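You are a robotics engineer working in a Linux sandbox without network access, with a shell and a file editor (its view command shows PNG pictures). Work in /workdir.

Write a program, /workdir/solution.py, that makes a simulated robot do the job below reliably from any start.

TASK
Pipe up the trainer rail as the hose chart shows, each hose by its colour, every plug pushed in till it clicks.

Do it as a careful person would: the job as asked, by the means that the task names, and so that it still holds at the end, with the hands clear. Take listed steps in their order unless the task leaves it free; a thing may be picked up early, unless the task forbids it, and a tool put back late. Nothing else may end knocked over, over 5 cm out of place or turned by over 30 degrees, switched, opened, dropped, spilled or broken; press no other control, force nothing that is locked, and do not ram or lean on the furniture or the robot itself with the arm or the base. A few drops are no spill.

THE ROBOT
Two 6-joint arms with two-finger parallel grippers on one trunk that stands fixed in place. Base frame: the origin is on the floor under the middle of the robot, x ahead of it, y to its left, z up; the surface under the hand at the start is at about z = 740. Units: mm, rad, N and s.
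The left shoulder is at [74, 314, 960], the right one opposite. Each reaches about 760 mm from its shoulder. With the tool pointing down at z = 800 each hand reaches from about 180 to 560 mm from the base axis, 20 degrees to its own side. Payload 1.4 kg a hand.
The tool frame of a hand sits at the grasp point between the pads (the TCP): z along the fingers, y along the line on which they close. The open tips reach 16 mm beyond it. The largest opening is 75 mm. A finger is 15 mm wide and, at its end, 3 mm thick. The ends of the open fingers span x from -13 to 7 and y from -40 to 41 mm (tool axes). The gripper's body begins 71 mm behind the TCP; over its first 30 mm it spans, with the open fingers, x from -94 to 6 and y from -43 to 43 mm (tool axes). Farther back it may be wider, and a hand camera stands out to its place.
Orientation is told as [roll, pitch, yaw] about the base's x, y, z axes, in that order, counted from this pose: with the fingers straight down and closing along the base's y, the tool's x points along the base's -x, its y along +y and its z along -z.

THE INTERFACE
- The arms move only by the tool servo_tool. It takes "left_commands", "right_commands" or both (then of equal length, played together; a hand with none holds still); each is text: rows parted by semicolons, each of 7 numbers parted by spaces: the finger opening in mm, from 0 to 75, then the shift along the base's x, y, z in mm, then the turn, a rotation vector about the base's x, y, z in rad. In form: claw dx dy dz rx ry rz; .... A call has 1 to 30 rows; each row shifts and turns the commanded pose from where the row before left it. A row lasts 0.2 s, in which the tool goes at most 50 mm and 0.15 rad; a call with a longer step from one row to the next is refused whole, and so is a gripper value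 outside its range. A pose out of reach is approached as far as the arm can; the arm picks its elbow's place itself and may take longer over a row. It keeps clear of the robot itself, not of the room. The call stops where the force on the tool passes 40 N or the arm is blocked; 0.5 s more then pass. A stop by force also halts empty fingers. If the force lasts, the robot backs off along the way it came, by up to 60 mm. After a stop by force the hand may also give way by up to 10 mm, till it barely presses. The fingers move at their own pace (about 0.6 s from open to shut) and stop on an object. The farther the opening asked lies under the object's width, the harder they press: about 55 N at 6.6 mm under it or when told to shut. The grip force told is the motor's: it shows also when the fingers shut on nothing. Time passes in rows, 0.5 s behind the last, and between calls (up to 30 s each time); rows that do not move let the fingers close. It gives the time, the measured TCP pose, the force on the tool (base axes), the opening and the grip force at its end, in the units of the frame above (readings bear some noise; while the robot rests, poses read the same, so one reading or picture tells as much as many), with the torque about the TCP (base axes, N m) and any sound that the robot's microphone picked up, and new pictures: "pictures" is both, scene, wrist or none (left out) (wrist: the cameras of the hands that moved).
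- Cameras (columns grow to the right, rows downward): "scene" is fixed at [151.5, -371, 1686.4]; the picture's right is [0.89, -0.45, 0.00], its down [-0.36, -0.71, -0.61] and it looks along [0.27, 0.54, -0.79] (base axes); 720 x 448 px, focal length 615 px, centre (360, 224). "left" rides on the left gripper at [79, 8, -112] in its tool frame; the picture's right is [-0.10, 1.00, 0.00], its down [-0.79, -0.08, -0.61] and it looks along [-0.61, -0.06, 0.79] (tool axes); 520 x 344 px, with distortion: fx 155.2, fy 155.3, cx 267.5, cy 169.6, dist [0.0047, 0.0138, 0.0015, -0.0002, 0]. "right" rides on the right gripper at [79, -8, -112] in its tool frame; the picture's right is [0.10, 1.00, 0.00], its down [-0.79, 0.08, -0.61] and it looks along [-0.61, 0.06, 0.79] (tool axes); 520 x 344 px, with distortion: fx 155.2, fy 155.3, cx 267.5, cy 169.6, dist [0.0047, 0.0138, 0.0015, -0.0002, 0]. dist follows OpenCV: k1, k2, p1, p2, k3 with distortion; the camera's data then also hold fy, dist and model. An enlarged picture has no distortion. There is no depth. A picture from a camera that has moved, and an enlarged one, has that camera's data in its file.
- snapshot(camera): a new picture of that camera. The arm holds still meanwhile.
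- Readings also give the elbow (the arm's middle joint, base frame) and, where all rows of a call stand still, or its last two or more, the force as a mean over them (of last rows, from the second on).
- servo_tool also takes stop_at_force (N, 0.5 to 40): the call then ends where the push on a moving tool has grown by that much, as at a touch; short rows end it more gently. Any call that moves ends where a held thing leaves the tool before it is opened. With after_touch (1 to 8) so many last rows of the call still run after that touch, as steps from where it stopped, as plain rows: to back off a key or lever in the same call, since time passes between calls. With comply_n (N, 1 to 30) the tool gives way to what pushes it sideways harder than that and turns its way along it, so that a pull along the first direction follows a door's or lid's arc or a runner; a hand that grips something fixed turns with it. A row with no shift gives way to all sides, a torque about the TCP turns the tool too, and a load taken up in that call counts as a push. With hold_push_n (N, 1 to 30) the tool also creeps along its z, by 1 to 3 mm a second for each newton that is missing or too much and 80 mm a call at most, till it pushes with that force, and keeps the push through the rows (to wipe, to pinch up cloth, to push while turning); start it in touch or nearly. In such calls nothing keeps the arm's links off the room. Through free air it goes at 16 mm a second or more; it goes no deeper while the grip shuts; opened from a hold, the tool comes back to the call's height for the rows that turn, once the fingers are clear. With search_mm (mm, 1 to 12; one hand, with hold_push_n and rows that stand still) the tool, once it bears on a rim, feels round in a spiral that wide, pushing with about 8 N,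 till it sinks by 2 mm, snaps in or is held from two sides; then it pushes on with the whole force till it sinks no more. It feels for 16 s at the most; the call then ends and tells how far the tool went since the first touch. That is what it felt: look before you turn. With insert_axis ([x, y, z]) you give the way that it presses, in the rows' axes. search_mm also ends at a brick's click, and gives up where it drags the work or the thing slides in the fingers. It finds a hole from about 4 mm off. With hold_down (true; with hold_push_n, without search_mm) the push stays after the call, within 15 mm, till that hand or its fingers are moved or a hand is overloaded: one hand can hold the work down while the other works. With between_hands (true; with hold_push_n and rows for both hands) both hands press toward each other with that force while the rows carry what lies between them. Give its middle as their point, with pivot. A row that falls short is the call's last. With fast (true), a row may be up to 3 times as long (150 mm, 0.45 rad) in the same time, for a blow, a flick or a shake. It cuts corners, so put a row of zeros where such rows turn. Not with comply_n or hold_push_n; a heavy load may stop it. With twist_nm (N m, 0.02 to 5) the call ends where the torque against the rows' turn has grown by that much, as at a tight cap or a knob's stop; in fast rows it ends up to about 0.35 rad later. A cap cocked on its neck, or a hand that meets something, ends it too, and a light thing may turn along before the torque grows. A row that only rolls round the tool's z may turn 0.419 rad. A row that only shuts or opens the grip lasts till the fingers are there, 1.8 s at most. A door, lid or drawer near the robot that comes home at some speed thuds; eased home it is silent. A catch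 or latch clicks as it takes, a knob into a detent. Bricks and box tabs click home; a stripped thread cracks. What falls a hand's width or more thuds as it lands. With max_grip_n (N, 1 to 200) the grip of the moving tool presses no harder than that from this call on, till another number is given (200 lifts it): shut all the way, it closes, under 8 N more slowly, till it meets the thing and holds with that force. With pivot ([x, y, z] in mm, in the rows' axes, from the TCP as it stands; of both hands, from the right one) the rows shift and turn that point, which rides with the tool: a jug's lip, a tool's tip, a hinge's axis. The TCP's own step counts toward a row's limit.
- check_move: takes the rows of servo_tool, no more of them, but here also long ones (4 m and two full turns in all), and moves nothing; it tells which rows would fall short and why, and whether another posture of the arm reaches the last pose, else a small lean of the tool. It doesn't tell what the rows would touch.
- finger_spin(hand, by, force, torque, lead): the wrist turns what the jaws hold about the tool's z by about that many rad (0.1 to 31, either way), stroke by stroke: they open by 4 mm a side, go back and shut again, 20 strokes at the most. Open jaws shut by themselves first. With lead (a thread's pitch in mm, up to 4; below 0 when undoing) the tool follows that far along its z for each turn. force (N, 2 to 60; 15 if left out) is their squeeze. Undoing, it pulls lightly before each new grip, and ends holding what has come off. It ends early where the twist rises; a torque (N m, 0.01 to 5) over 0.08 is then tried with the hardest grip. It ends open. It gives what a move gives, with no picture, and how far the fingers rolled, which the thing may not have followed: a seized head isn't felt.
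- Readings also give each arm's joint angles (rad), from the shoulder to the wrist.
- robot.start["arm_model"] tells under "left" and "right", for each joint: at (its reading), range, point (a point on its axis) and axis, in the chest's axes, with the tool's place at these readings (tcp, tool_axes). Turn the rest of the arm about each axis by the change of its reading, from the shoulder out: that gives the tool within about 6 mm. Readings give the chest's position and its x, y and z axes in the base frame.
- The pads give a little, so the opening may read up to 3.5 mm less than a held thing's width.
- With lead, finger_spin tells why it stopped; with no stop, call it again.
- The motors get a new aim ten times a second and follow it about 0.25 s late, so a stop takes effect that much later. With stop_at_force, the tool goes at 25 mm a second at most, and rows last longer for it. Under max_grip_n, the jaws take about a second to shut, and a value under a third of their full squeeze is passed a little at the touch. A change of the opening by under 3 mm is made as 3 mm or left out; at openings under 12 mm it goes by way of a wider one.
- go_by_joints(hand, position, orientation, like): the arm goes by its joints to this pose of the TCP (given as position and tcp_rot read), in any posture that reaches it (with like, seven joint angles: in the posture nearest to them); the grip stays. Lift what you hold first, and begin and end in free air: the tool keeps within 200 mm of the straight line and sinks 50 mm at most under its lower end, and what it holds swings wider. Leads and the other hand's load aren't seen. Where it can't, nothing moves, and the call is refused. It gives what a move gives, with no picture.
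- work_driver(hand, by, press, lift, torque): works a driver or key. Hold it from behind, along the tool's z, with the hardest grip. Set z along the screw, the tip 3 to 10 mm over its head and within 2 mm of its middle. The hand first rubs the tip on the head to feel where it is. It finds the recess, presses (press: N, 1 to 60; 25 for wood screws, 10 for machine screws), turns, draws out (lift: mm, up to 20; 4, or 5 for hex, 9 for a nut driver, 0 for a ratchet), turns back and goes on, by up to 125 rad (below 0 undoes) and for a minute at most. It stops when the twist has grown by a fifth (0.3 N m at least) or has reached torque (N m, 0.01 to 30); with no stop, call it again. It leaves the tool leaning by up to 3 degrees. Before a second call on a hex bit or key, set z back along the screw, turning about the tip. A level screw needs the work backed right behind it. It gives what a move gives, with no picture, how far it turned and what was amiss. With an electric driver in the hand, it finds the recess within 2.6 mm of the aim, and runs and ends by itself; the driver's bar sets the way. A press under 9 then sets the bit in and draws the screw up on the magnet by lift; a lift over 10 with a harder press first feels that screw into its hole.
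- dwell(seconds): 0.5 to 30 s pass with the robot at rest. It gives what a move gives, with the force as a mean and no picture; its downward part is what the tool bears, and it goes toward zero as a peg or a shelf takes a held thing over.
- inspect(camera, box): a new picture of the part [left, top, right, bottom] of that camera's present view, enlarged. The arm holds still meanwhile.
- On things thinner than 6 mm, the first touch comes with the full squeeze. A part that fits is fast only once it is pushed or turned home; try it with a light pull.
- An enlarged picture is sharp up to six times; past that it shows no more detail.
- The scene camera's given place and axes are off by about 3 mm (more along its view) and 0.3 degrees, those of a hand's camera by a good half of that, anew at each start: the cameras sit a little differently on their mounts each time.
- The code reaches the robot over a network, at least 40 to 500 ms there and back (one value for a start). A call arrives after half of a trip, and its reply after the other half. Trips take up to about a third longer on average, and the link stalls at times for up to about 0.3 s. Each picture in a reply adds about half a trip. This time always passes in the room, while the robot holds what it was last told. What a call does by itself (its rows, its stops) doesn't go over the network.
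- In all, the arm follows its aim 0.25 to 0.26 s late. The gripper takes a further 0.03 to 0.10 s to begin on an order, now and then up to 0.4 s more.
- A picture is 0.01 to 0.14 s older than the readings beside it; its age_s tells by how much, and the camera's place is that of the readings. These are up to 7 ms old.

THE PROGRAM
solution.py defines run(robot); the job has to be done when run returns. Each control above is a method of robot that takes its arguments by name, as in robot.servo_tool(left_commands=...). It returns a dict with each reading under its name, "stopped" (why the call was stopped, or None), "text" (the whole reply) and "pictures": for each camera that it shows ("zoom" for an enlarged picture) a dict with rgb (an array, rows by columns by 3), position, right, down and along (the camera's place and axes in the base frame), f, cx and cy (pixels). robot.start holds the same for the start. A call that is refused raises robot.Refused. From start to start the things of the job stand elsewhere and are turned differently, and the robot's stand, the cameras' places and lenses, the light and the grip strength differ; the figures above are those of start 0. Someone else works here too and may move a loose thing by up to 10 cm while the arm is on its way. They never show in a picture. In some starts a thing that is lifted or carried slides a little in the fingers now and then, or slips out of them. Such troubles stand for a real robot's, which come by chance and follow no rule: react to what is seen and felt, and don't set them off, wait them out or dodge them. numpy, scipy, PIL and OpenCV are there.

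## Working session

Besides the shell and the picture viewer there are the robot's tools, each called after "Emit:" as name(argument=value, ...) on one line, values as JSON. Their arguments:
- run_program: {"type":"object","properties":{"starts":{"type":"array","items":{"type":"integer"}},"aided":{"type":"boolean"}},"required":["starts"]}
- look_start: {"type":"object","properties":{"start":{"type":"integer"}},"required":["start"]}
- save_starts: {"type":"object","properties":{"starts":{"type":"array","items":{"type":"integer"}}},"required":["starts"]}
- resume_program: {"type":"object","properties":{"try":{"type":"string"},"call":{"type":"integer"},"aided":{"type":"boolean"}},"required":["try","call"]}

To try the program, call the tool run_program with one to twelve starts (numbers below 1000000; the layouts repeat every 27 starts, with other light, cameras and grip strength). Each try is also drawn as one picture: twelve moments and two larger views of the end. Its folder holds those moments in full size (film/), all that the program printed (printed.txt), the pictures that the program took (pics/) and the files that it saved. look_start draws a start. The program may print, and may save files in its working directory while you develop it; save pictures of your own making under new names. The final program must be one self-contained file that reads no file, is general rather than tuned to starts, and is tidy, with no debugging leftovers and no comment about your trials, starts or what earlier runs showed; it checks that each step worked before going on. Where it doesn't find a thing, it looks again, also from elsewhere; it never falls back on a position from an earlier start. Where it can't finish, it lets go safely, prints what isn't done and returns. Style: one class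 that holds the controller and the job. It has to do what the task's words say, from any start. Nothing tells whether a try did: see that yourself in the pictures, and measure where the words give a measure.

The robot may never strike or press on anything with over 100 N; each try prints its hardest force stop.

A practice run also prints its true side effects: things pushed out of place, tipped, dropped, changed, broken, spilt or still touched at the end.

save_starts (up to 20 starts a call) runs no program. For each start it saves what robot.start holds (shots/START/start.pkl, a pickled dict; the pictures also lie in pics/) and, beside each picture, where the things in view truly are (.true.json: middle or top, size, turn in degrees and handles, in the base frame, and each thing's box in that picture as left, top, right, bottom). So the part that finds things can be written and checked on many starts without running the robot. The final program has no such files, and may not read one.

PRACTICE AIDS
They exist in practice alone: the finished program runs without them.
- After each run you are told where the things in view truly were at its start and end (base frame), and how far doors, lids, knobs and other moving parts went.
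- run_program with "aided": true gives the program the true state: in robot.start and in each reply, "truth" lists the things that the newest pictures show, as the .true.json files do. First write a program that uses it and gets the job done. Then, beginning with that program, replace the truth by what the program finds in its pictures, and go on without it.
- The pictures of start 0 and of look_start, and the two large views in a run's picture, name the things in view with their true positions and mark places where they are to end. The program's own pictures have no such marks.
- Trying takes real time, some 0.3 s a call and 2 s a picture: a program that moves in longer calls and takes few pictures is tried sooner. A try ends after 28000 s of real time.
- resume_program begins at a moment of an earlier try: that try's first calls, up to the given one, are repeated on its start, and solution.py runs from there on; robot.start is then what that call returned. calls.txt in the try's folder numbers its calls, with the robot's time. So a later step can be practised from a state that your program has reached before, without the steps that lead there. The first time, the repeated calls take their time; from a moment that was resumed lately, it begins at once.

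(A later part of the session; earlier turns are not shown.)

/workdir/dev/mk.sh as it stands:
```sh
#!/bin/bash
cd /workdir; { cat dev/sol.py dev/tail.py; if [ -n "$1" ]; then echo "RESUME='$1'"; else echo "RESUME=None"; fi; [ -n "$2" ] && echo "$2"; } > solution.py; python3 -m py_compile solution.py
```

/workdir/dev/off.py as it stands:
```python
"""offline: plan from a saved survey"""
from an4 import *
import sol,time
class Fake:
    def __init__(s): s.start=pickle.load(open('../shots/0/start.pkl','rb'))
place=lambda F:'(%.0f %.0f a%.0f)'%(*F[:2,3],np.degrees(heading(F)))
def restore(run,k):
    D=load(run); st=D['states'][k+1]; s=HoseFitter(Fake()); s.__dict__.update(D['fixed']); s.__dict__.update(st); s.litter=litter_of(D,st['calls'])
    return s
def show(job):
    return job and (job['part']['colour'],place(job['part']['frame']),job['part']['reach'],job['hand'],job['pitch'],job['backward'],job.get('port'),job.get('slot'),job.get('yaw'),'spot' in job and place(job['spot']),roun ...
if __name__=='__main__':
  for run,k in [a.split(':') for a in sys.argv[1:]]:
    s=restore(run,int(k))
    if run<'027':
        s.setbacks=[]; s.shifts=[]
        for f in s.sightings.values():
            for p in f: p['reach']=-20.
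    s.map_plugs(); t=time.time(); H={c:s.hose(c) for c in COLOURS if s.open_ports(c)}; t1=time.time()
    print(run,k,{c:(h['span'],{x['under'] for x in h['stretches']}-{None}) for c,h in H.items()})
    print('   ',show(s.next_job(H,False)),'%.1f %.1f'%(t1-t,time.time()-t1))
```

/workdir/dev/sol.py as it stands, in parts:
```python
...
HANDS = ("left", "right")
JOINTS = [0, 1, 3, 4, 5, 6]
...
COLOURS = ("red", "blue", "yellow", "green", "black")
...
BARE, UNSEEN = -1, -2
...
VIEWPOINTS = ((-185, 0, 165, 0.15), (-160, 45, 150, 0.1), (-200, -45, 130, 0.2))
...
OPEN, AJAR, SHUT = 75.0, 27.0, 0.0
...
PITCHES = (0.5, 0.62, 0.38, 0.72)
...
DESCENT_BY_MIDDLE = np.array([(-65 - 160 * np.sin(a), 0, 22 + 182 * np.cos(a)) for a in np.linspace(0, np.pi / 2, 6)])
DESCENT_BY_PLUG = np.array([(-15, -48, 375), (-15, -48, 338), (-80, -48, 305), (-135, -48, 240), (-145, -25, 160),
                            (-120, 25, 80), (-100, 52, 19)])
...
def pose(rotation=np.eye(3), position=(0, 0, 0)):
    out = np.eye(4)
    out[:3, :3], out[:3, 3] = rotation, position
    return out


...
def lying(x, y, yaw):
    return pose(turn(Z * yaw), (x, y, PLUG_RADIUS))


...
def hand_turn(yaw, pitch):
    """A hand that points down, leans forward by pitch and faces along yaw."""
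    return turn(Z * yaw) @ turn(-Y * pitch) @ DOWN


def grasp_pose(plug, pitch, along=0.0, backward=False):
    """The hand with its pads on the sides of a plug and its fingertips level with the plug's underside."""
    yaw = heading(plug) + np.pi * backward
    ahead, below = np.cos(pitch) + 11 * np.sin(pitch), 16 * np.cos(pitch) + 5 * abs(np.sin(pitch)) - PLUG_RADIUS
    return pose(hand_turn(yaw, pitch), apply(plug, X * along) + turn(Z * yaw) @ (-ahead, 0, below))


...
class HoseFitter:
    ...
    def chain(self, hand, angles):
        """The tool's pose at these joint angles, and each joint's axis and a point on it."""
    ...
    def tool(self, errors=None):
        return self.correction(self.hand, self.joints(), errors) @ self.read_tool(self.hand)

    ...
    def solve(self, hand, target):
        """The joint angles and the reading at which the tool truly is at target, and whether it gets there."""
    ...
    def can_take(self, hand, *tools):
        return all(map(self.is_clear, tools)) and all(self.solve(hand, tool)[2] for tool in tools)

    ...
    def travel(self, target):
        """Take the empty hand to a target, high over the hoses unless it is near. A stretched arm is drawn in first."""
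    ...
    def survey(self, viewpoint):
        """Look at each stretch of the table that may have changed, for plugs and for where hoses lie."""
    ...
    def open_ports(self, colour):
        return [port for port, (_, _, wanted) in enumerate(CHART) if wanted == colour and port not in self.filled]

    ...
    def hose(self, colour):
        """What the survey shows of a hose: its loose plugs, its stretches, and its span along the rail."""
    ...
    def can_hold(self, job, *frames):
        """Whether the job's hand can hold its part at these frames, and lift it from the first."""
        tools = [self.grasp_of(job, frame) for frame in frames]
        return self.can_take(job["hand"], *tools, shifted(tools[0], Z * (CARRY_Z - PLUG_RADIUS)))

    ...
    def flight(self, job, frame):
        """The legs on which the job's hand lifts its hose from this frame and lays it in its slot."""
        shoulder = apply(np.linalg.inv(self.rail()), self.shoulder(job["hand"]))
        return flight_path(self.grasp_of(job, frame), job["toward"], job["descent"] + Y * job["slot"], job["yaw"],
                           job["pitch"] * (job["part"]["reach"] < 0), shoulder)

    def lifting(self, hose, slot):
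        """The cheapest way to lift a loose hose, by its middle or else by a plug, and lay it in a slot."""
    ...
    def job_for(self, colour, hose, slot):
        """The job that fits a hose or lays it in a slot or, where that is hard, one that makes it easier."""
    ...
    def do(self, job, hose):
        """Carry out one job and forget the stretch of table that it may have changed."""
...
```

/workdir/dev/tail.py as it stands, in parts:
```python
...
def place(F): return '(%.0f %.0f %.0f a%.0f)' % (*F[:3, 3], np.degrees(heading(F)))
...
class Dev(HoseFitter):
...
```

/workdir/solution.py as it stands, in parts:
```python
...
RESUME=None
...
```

View /workdir/dev/m.png

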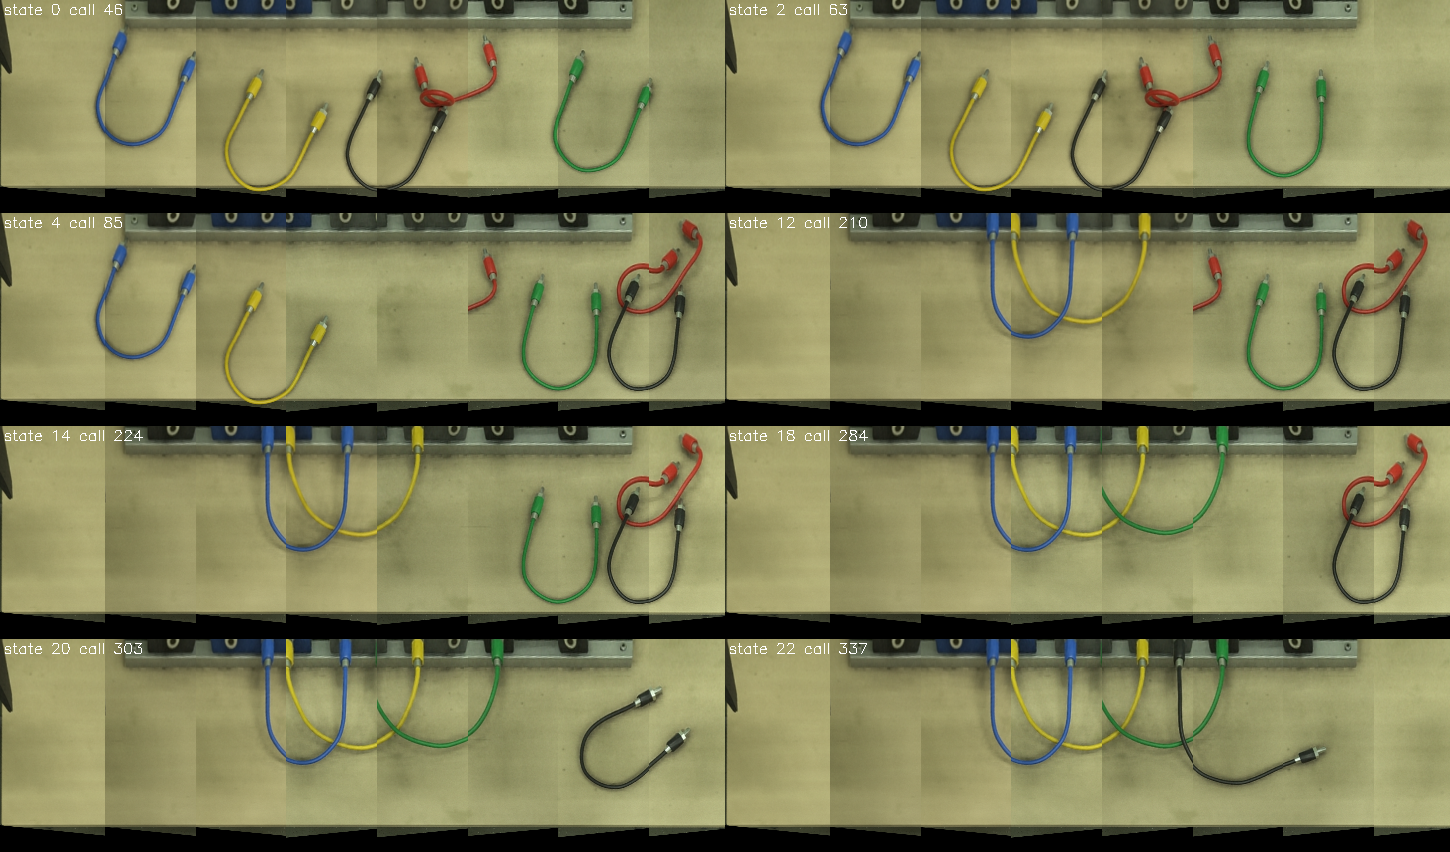

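View /workdir/runs/033_start71/film.png

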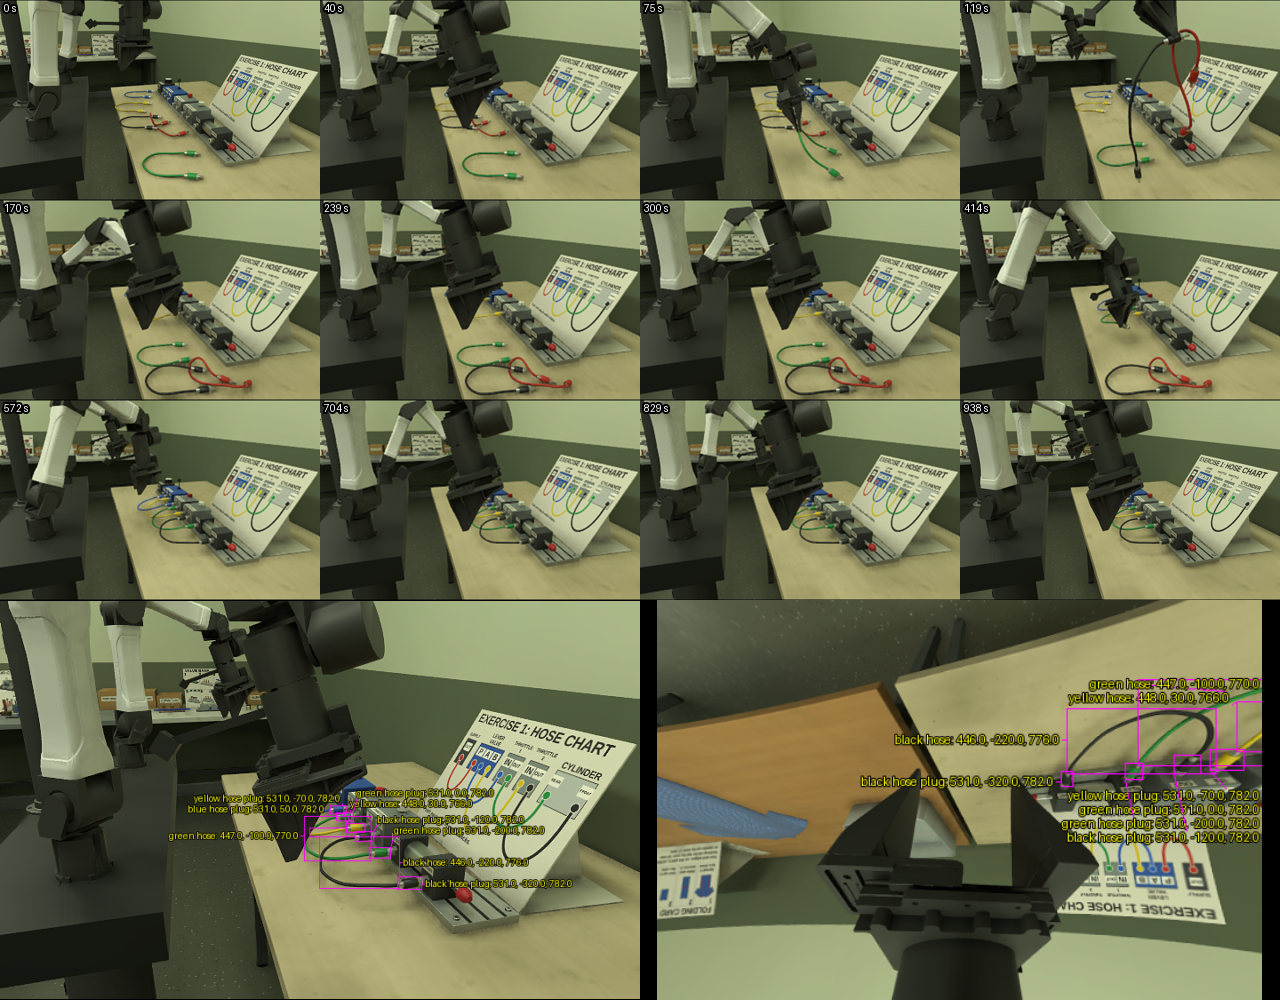

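```bash
cd /workdir; sed -n '/\[49 /,/\[8[0-9] /p' runs/033_start54/log.txt | cut -c1-420 | head -24; echo; grep "JOB\|SETB" runs/033_start56/log.txt | cut -c1-150; echo;  grep "JOB\|SETB" runs/033_start62/log.txt | cut -c1-150; grep -n "^59\b\|^ *59 " runs/033_start54/calls.txt | cut -c1-600
```

```text
[49 59s] plugs red[-385, -263](-43 -263 6 a5)(-34 -378 8 a5)<bla blu[-187, -67](-80 -67 7 a4)(-51 -180 6 a3)<yel yel[-221, -88](-72 -221 7 a-12)(-50 -108 6 a-11) gre[-627, -494](-185 -627 6 a-14)(-158 -513 7 a-14) bla[-479, -356](-132 -356 7 a6)(-119 -471 6 a5) missing 0
[49 59s] JOB black (-119 -471 6 a5) right P 0.5 along 0  -> slot -720 yaw 0.0 cost 14 cpu 0.1
[55 68s]   pick True reg 56/78 d1.2 gap 14.1 tool (-122 -465 22 a-175) pad [3.3, -0.1, 3.4]
[59 86s]   servo carry lag [0.0, 0.0, 0.0] F [0.0, 0.4, 0.6] ['stopped in row 30 (right hand): the force on the tool passed its limit at 40 N (the readings are from after the stop); the commanded pose is now the measured one']
[62 100s]   carry FAILED gap 14.1
[64 103s]   SETBACK
[64 103s] --- state 2
[76 122s] plugs red[-386, -263](-44 -263 7 a5)(-33 -378 7 a5) blu[-187, -67](-80 -67 7 a4)(-51 -180 6 a3)<yel yel[-221, -88](-50 -108 6 a-11)(-71 -221 5 a-11) gre[-627, -494](-158 -513 6 a-14)(-185 -627 6 a-13)<bla bla[-502, -375](-199 -375 8 a23)(-122 -469 7 a13) missing 0
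[76 122s] JOB red (-180 -318 8 a-97) left P 0.15 along r170 back -> slot 30 yaw 1.6 cost 4 cpu 0.4
[82 131s]   pick True reg 110/110 d1.1 gap 4.4 tool (-180 -322 18 a-93) pad [0.8, -0.0, -0.2]

[49 82s] JOB red (-229 -409 8 a-61) left P 0.15 along r160  -> slot 140 yaw -1.2 cost 8 cpu 0.4
[72 139s] JOB yellow (-229 -237 8 a-120) left P 0.15 along r170  -> slot -370 yaw -1.6 cost 5 cpu 0.1
[90 183s] JOB blue (-145 -176 5 a-15) left P 0.5 along 0  -> 4 cost 0 cpu 0.4
[119 234s] JOB blue (-111 -79 5 a55) left P 0.5 along 0  -> 2 cost 0 cpu 0.1
[147 283s] JOB yellow (-87 -354 6 a45) left P 0.5 along 0  -> 6 cost 0 cpu 0.3
[174 330s] JOB yellow (-89 -301 6 a11) left P 0.5 along 0  -> 3 cost 39 cpu 0.1
[204 380s] JOB black (-188 -509 8 a-105) left P 0.15 along r160  -> slot -60 yaw -1.6 cost 8 cpu 0.6
[228 439s] JOB green (-41 -757 7 a7) right P 0.5 along 0  -> 8 cost 12 cpu 0.4
[257 490s] JOB green (-62 -619 8 a-45) left P 0.72 along 0  -> 5 cost 17 cpu 0.2
[264 508s]   SETBACK
[272 524s] JOB green (-83 -599 8 a-36) right P 0.15 along r10  -> (-125 -439 8 a0) cost 38 cpu 0.4
[289 557s] JOB green (-78 -436 9 a19) left P 0.5 along 0  -> 5 cost 12 cpu 0.1
[332 638s]   SETBACK
[339 652s] JOB green (-178 -325 7 a70) left P 0.5 along 0  -> 5 cost 16 cpu 0.1
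[371 713s] JOB black (-102 9 7 a2) left P 0.5 along 0  -> (-95 -71 8 a0) cost 40 cpu 4.9
[387 749s] JOB black (-229 -123 8 a-77) left P 0.15 along r160 back -> slot -60 yaw 1.6 cost 22 cpu 5.5
[404 793s] JOB black (-94 -16 5 a-12) left P 0.5 along 0  -> (-145 -56 8 a0) cost 60 cpu 4.1
[418 823s] JOB black (-145 -56 6 a0) left P 0.5 along 0  -> (-70 -36 8 a0) cost 70 cpu 3.4
[434 855s] JOB red (-227 129 8 a113) left P 0.15 along r160  -> slot 70 yaw 1.6 cost 12 cpu 7.0
[449 899s] JOB black (-87 -86 5 a26) left P 0.5 along 0  -> (-170 -326 8 a0) cost 80 cpu 6.9
[471 947s] JOB red (-93 45 6 a24) left P 0.5 along 0  -> 1 cost 0 cpu 0.4
[502 1002s] JOB red (-84 85 5 a38) left P 0.5 along 0  -> 0 cost 0 cpu 0.1
[535 1061s] JOB black (-158 -140 7 a28) left P 0.5 along 0  -> (-170 -380 8 a0) cost 90 cpu 5.5
[554 1102s] JOB black (-180 -351 6 a75) right P 0.5 along 0  -> slot -620 yaw 0.0 cost 91 cpu 0.5
[578 1161s] JOB black (-124 -625 7 a-12) right P 0.5 along 0  -> 9 cost 0 cpu 0.3
[611 1218s] JOB black (-80 -559 7 a10) right P 0.5 along 0  -> 7 cost 26 cpu 0.1

[55 81s] JOB blue (-200 100 8 a66) left P 0.15 along r160  -> slot -100 yaw 1.6 cost 2 cpu 0.1
[75 122s] JOB red (-176 -355 8 a-102) left P 0.15 along r160 back -> slot 50 yaw 1.6 cost 2 cpu 0.1
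[99 174s] JOB yellow (-51 -311 7 a-4) left P 0.5 along 0  -> 6 cost 0 cpu 0.3
[143 244s] JOB yellow (-44 -206 7 a34) left P 0.5 along 0  -> 3 cost 0 cpu 0.1
[172 289s] JOB blue (-90 -150 6 a8) left P 0.5 along 0  -> 4 cost 1 cpu 0.4
[203 338s] JOB blue (-85 -81 6 a46) left P 0.5 along 0  -> 2 cost 0 cpu 0.1
[233 384s] JOB red (-86 -11 7 a20) left P 0.5 along 0  -> 1 cost 0 cpu 0.5
[263 430s] JOB red (-87 87 6 a47) left P 0.5 along 0  -> 0 cost 0 cpu 0.1
[293 476s] JOB black (-92 -551 6 a33) right P 0.5 along 0  -> 9 cost 0 cpu 0.3
[322 522s] JOB black (-151 -455 5 a64) right P 0.5 along 0  -> 7 cost 1 cpu 0.1
[350 566s] JOB green (-19 -789 7 a26) right P 0.5 along 0  -> 8 cost 12 cpu 0.3
[382 618s] JOB green (-149 -621 8 a-27) right P 0.15 along r70  -> (-219 -472 8 a34) cost 55 cpu 0.3
[399 648s] JOB green (-159 -605 7 a-87) left P 0.5 along 0  -> 5 cost 12 cpu 0.1
59:59 86.1 s servo_tool
```

```bash
cd /workdir/dev; python3 vw.py 033_start56 map 0 2 4 6 8 10 12 14 16 18 20 22; cp m.png m1.png; python3 vw.py 033_start62 map 0 2 4 6 8 10 12 14 16 18
```

```text
(no output)
```

View /workdir/dev/m1.png

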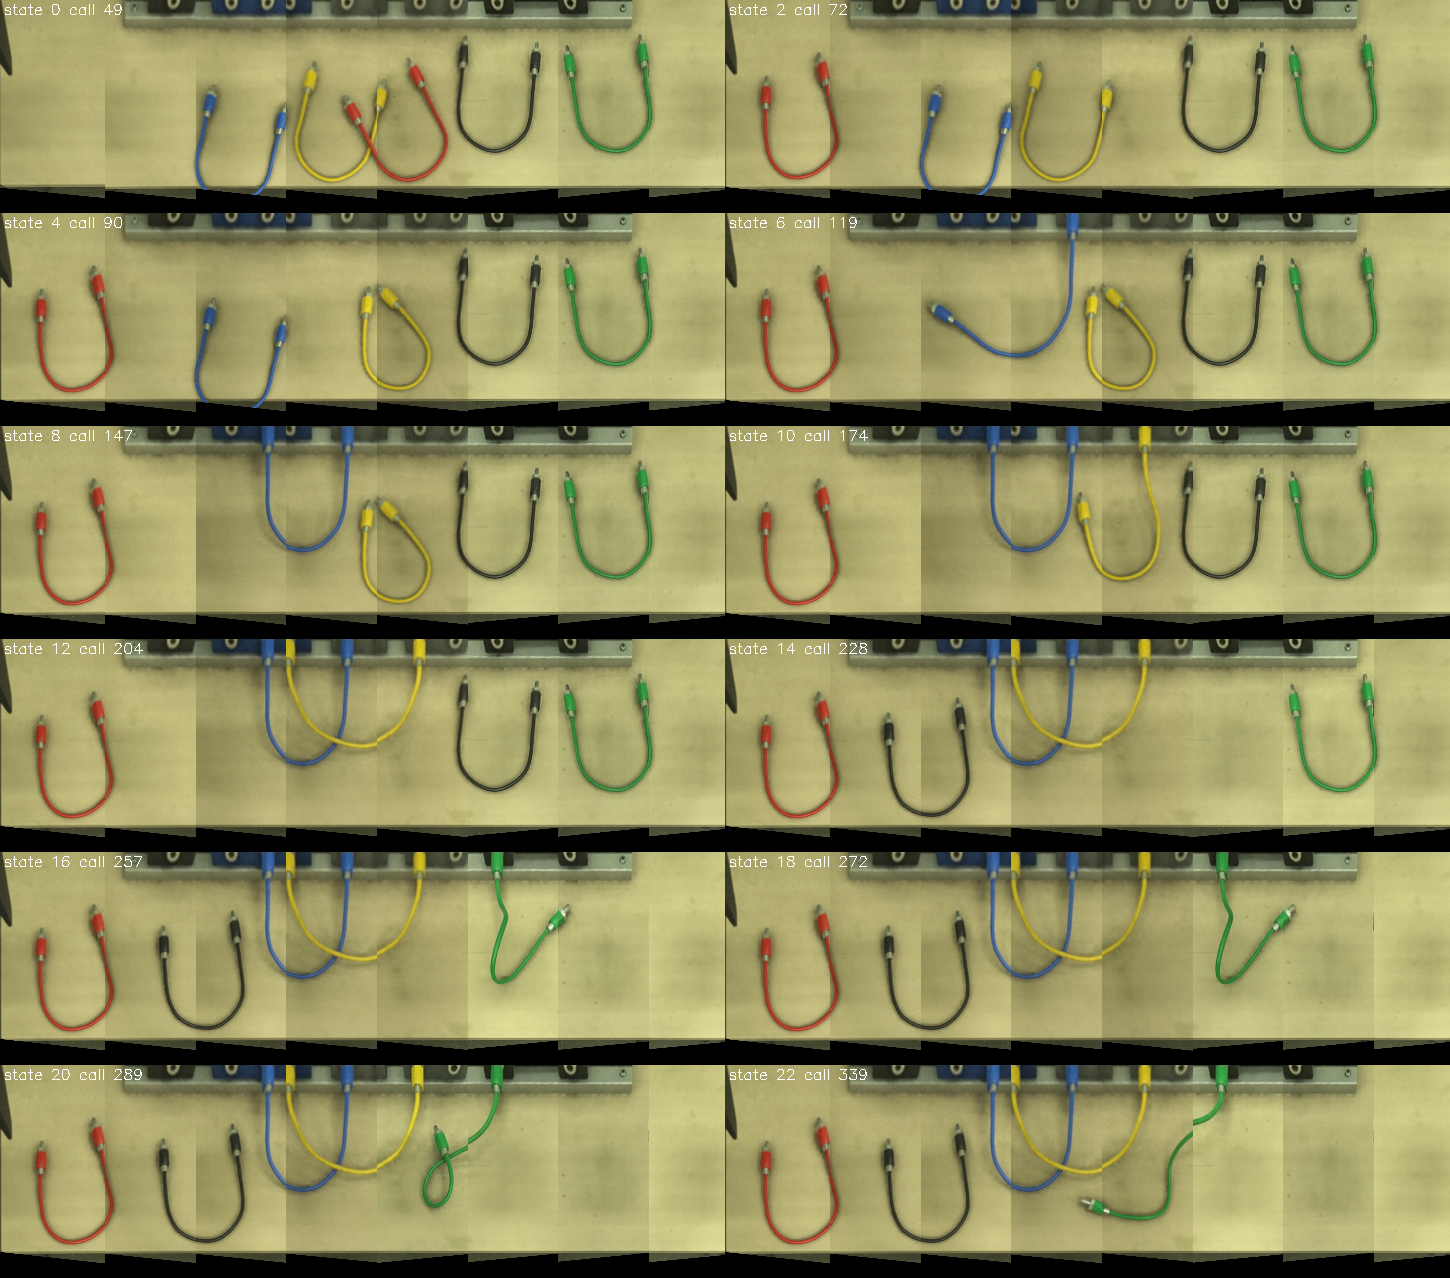

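View /workdir/dev/m.png

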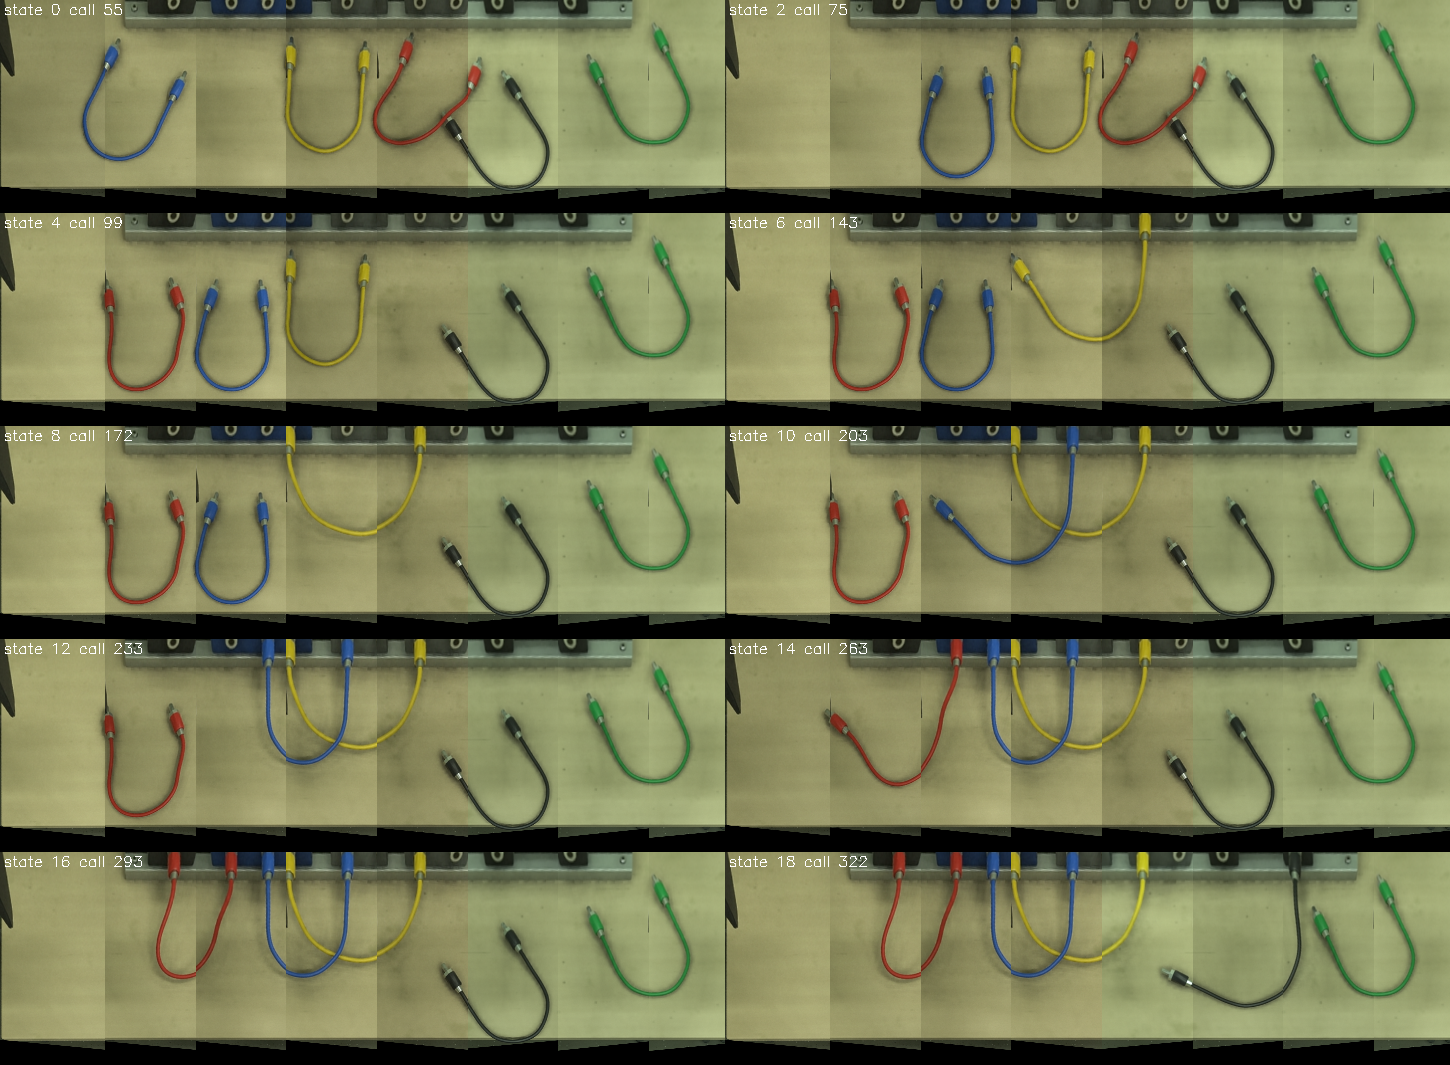

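View /workdir/runs/033_start54/film.png

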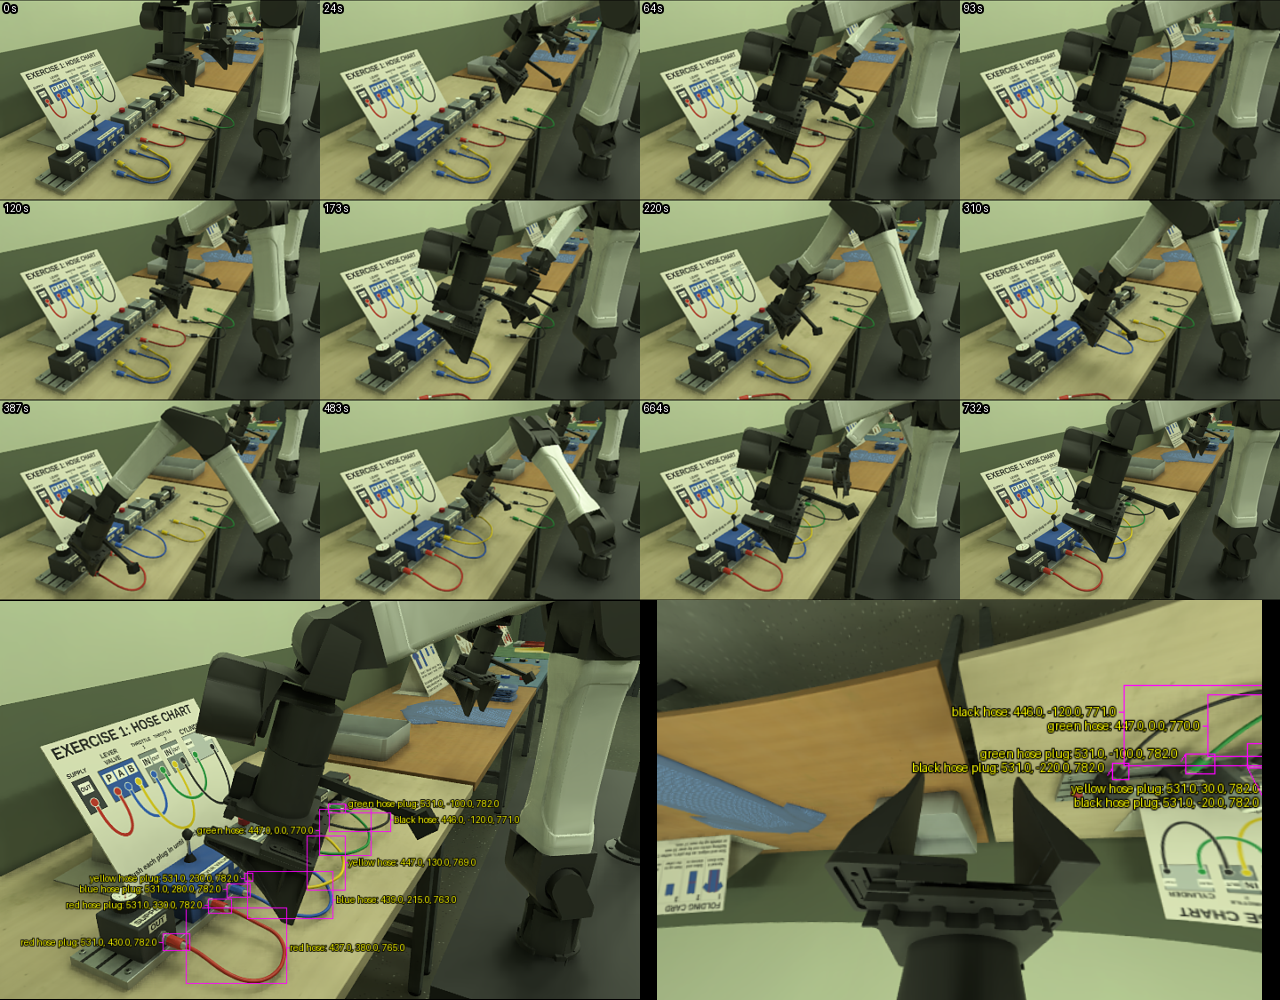

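```bash
cd /workdir; ls runs/033_start54 runs/033_start54/film; sed -n 52,66p runs/033_start54/calls.txt; cd dev; cat > t2.py <<'EOF'
from off import *
s=restore('033_start54',0)
H={c:s.hose(c) for c in COLOURS}
job=s.lifting(H['black'],-720); print(show(job), job['descent'][0])
s.hand='right'
for leg in s.flight(job,job['part']['frame']):
    for f in leg:
        a,w,ok=s.solve('right',f); tool,axes,points=s.chain('right',a)
        J=np.c_[np.cross(axes,tool[:3,3]-points)/1000,axes].T
        print(np.round(f[:3,3]),np.round(w[:3,3]),np.round(a,2),ok,np.round(np.linalg.svd(J)[1][-1],3))
print(np.array(s.arms['right']['range'])[JOINTS].T)
EOF
python3 t2.py
```

```text
runs/033_start54:
calls.txt
film
film.png
log.txt
pics
printed.txt
solution.py
views.pkl

runs/033_start54/film:
00_0s.png
01_24s.png
02_64s.png
03_93s.png
04_120s.png
05_173s.png
06_220s.png
07_310s.png
08_387s.png
09_483s.png
10_664s.png
11_732s.png
52 64.9 s inspect
53 65.1 s inspect
54 67.1 s servo_tool
55 68.1 s servo_tool
56 71.5 s servo_tool
57 74.4 s servo_tool
58 79.6 s servo_tool
59 86.1 s servo_tool
60 92.7 s servo_tool
61 99.3 s servo_tool
62 100.0 s servo_tool
63 100.8 s servo_tool
64 102.8 s servo_tool
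65 106.4 s servo_tool
66 106.4 s inspect
('black', '(-119 -471 a5)', -20.0, 'right', 0.5, False, None, -720, 0, False, 14) [-15 -48 375]
[-125. -472.   45.] [415. -43. 782.] [0.69 0.63 1.86 0.23 1.89 0.55] True 0.144
[-130. -422.  219.] [413.   8. 957.] [0.72 0.3  1.69 0.49 1.74 0.63] True 0.133
[-120. -382.  398.] [ 425.   47. 1136.] [0.7  0.36 1.01 0.89 1.55 0.65] True 0.077
[-125. -575.  398.] [ 418. -149. 1138.] [ 0.36 -0.08  1.48  0.86  1.56  0.34] True 0.118
[-110. -768.  398.] [ 427. -346. 1140.] [-0.09 -0.14  1.52  0.88  1.63 -0.09] True 0.121
[ -15. -768.  375.] [ 522. -347. 1115.] [-0.08  0.21  1.26  0.82  1.62 -0.08] True 0.098
[ -15. -768.  338.] [ 522. -348. 1078.] [-0.08  0.2   1.4   0.72  1.62 -0.08] True 0.111
[ -80. -768.  305.] [ 457. -347. 1046.] [-0.09 -0.04  1.77  0.63  1.61 -0.09] True 0.139
[-135. -768.  240.] [ 402. -347.  982.] [-0.11 -0.2   2.13  0.49  1.6  -0.11] True 0.162
[-145. -745.  160.] [ 392. -324.  901.] [-0.05 -0.11  2.34  0.25  1.6  -0.04] True 0.17
[-120. -695.   80.] [ 418. -273.  818.] [ 0.1   0.24  2.33 -0.    1.66  0.1 ] True 0.168
[-100. -668.   19.] [ 438. -246.  755.] [ 0.18  0.52  2.23 -0.12  1.7   0.17] True 0.165
[[-2.58309 -1.53589  0.03491 -1.53589  0.03491 -2.05949]
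 [ 3.01942  2.05949  3.05433  1.53589  3.10669  2.05949]]
```

```bash
cd /workdir/dev; cat > t3.py <<'EOF'
from off import *
for run in ('033_start54','033_start70','033_start64','033_start74'):
    s=restore(run,0); s.litter[:]=BARE; y0=s.errors[1]; print(run,np.round(s.errors[:4],2))
    for hand in HANDS:
        sg=1 if hand=='left' else -1
        def lim(test):
            ok=[y for y in range(100,-400,-20) if test(sg*y-y0)]
            return min(ok) if ok else None
        port=lim(lambda Y_:any(s.solve(hand,grasp_pose(pose(position=(-17,Y_,42)),p))[2] for p in PITCHES))
        portE=lim(lambda Y_:any((lambda r:r[2] and r[0][2]>0.9)(s.solve(hand,grasp_pose(pose(position=(-17,Y_,42)),p))) for p in PITCHES))
        plug=lim(lambda Y_:any(s.solve(hand,grasp_pose(lying(-90,Y_,0),p))[2] for p in PITCHES))
        def lift(src,slot,kind):
            part=dict(colour='red',frame=lying(-220,src,np.pi/2) if kind=='mid' else lying(-90,src,0),reach=156 if kind=='mid' else -20,snag=0)
            for back,yaw,side in itertools.product((False,True) if kind=='mid' else (False,),(np.pi/2,-np.pi/2,1.25,-1.25) if kind=='mid' else (0,),(1,) if kind=='mid' else (1,-1)):
                job=dict(part=part,hand=hand,pitch=.15 if kind=='mid' else .5,along=0,backward=back,slot=slot,toward=X,yaw=yaw,descent=DESCENT_BY_MIDDLE if kind=='mid' else DESCENT_BY_PLUG*(1,side,1))
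                if s.can_hold(job,part['frame']) and s.can_take(hand,*sum(s.flight(job,part['frame']),[])[::-1]): return True
        home=sg*250-y0
        print(' ',hand,'port',port,portE,'plug',plug,*[(k,'src',lim(lambda Y_:lift(Y_,home,k)),'slot',lim(lambda Y_:lift(home,Y_,k))) for k in('mid','plug')])
EOF
python3 t3.py
```

```text
033_start54 [ 5.4238e+02  4.2273e+02  7.4030e+02 -2.0000e-02]
  left port -120 -100 plug -160 ('mid', 'src', -120, 'slot', -80) ('plug', 'src', -120, 'slot', -40)
  right port -100 -80 plug -160 ('mid', 'src', -100, 'slot', -60) ('plug', 'src', -100, 'slot', -40)
033_start70 [4.8101e+02 3.8711e+02 7.3986e+02 2.0000e-02]
  left port -140 -120 plug -180 ('mid', 'src', None, 'slot', None) ('plug', 'src', None, 'slot', -100)
  right port -140 -120 plug -180 ('mid', 'src', None, 'slot', None) ('plug', 'src', -140, 'slot', -120)
033_start64 [5.2618e+02 4.8758e+02 7.3970e+02 1.0000e-02]
  left port -100 -80 plug -160 ('mid', 'src', -120, 'slot', -60) ('plug', 'src', -120, 'slot', -40)
  right port -120 -100 plug -160 ('mid', 'src', -120, 'slot', -80) ('plug', 'src', -120, 'slot', -40)
033_start74 [ 4.8575e+02  3.2575e+02  7.3931e+02 -1.0000e-02]
  left port -160 -120 plug -200 ('mid', 'src', None, 'slot', None) ('plug', 'src', -160, 'slot', -120)
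  right port -140 -120 plug -180 ('mid', 'src', None, 'slot', None) ('plug', 'src', None, 'slot', -120)
```

```bash
cd /workdir/dev; cat > extra71.py <<'EOF'
_servo=Dev.servo
def servo(self,steps):
    ok=True
    for k in range(0,len(steps),6):
        ok=_servo(self,steps[k:k+6]) and ok
        self.robot.r.snapshot(camera='scene')
    return ok
Dev.servo=servo
def run(robot):
    s=Dev(robot,RESUME)
    s.survey(VIEWPOINTS[0]); H={c:s.hose(c) for c in COLOURS if s.open_ports(c)}
    job=s.job_for('red',H['red'],-620); print(job['hand'],job['yaw'],place(job['part']['frame']))
    s.do(job,H['red']); s.claw=OPEN; s.travel(pose(hand_turn(0,.15),(-185,-840,165))); print(s.sounds)
EOF
cp sol.py sol_v4.py; ./mk.sh 033_start71 "$(cat extra71.py)"
```

```text
(no output)
```

Emit:
resume_program(try="033_start71", call=284)

```text
start 71: the program ran to its end; ended at 487 s after 48 calls; force stops 0; side effects: none; picture: runs/034_start71/film.png
truly, at the start (base frame, mm): red hose middle [427.0, -116.0, 762.0]; red hose plug middle [472.0, -72.0, 748.0], turned -73.0 degrees; red hose plug middle [506.0, -183.0, 748.0], turned -73.0 degrees; blue hose middle [414.0, 388.0, 744.0]; blue hose plug middle [524.0, 407.0, 748.0], turned -112.0 degrees; blue hose plug middle [481.0, 299.0, 748.0], turned -112.0 degrees; yellow hose middle [343.0, 184.0, 744.0]; yellow hose plug middle [454.0, 192.0, 748.0], turned -117.0 degrees; yellow hose plug middle [401.0, 89.0, 748.0], turned -117.0 degrees; green hose middle [373.0, -343.0, 744.0]; green hose plug middle [483.0, -324.0, 748.0], turned -112.0 degrees; green hose plug middle [440.0, -432.0, 748.0], turned -112.0 degrees; black hose middle [342.0, -10.0, 744.0]; black hose plug middle [453.0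, 1.0, 748.0], turned -116.0 degrees; black hose plug middle [403.0, -104.0, 748.0], turned -116.0 degrees
truly, at the end (base frame, mm): red hose middle [270.0, -315.0, 746.0]; red hose plug middle [318.0, -289.0, 748.0], turned -96.0 degrees; red hose plug middle [365.0, -345.0, 750.0], turned -42.0 degrees; blue hose middle [438.0, 114.0, 767.0]; blue hose plug middle [531.0, 180.0, 782.0], turned -90.0 degrees; blue hose plug middle [531.0, 50.0, 782.0], turned -90.0 degrees; yellow hose middle [448.0, 30.0, 766.0]; yellow hose plug middle [531.0, 130.0, 782.0], turned -90.0 degrees; yellow hose plug middle [531.0, -70.0, 782.0], turned -90.0 degrees; green hose middle [447.0, -100.0, 770.0]; green hose plug middle [531.0, 0.0, 782.0], turned -90.0 degrees; green hose plug middle [531.0, -200.0, 782.0], turned -90.0 degrees; black hose middle [413.0, -386.0, 747.0]; black hose plug middle [433.0, -491.0, 748.0], turned 45.0 degrees; black hose plug middle [514.0, -431.0, 748.0], turned 37.0 degrees
right -1.5707963267948966 (-106 -761 8 a-78)
snapsnapsnapsnapsnapsnapthud
```

```bash
cd /workdir/runs/034_start71; python3 - <<'EOF'
import glob,cv2,numpy as np
fs=sorted(glob.glob('pics/*scene.png')); print(len(fs))
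ims=[]
for f in fs[-24:]:
    im=cv2.imread(f)[60:448,130:560]; im=cv2.resize(im,None,fx=.62,fy=.62,interpolation=cv2.INTER_AREA); cv2.putText(im,f[5:8],(3,14),0,.5,(255,255,255)); ims.append(im)
cv2.imwrite('/workdir/dev/m.png',np.vstack([np.hstack(ims[k:k+6]) for k in range(0,24,6)]))
EOF
```

```text
23Traceback (most recent call last):
  File "<stdin>", line 6, in <module>
    return _nx.concatenate(arrs, 0, dtype=dtype, casting=casting)
           ~~~~~~~~~~~~~~~^^^^^^^^^^^^^^^^^^^^^^^^^^^^^^^^^^^^^^^
ValueError: all the input array dimensions except for the concatenation axis must match exactly, but along dimension 1, the array at index 0 has size 1602 and the array at index 3 has size 1335
```

View /workdir/dev/m.png

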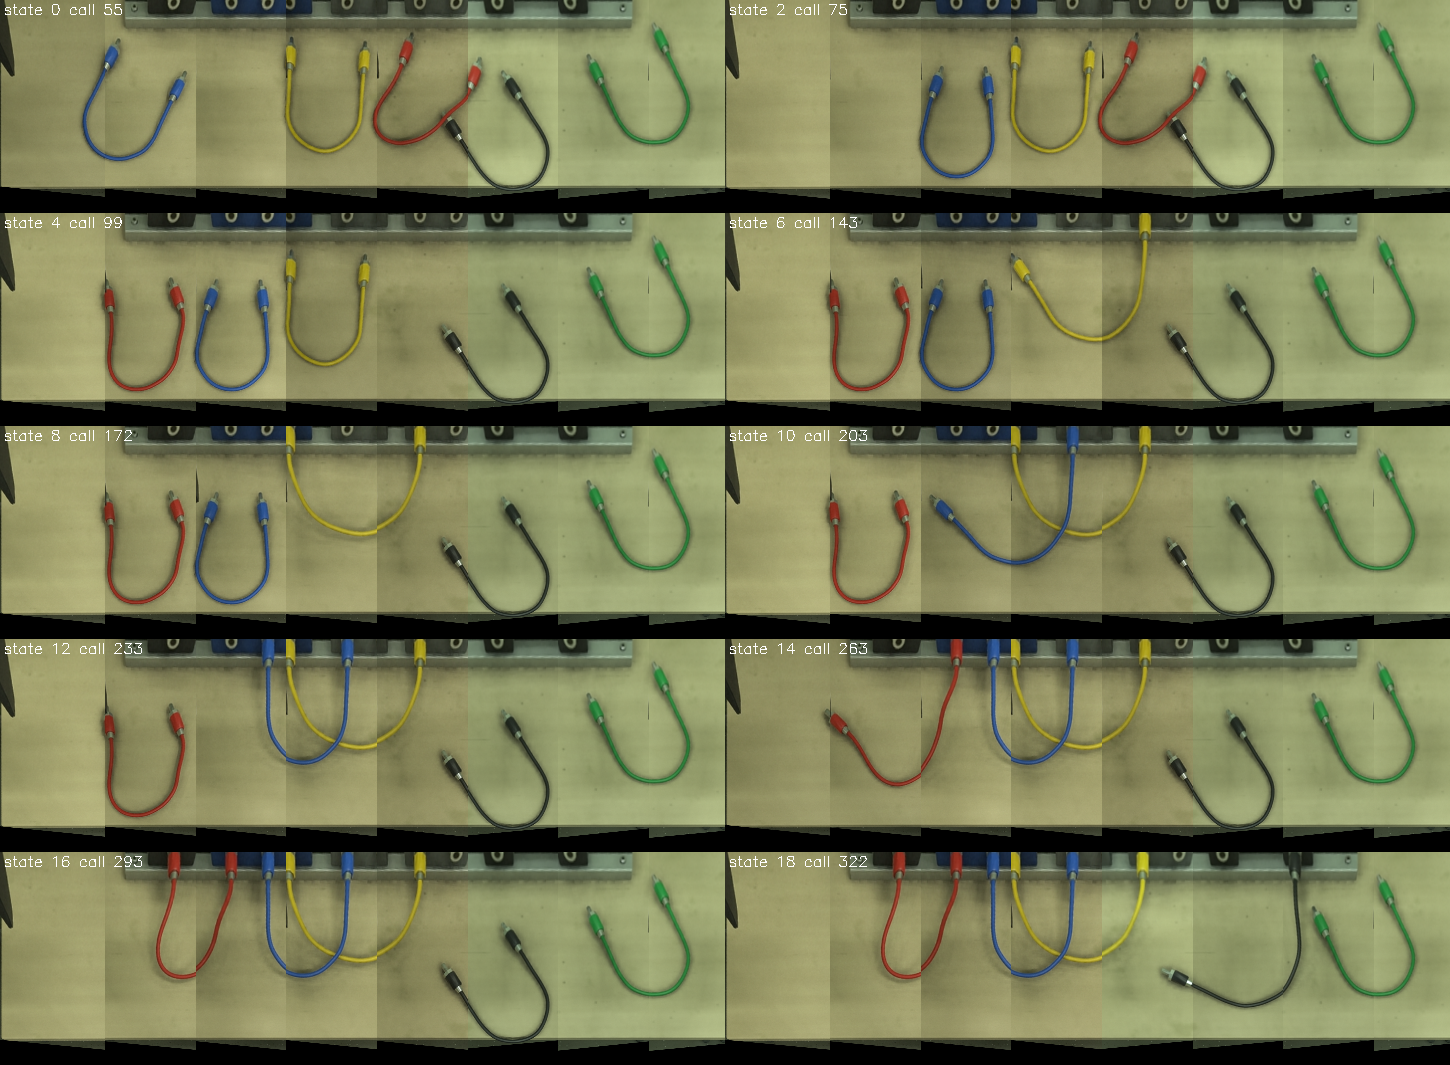

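```bash
cd /workdir/runs/034_start71; python3 - <<'EOF'
import glob,cv2,numpy as np
fs=sorted(glob.glob('pics/*scene.png'))
ims=[]
for f in fs[-20:]:
    im=cv2.imread(f)[30:448,180:620]; im=cv2.resize(im,None,fx=.68,fy=.68,interpolation=cv2.INTER_AREA); cv2.putText(im,f[5:8],(3,14),0,.5,(255,255,255)); ims.append(im)
cv2.imwrite('/workdir/dev/m2.png',np.vstack([np.hstack(ims[k:k+5]) for k in range(0,20,5)]))
EOF
```

```text
(no output)
```

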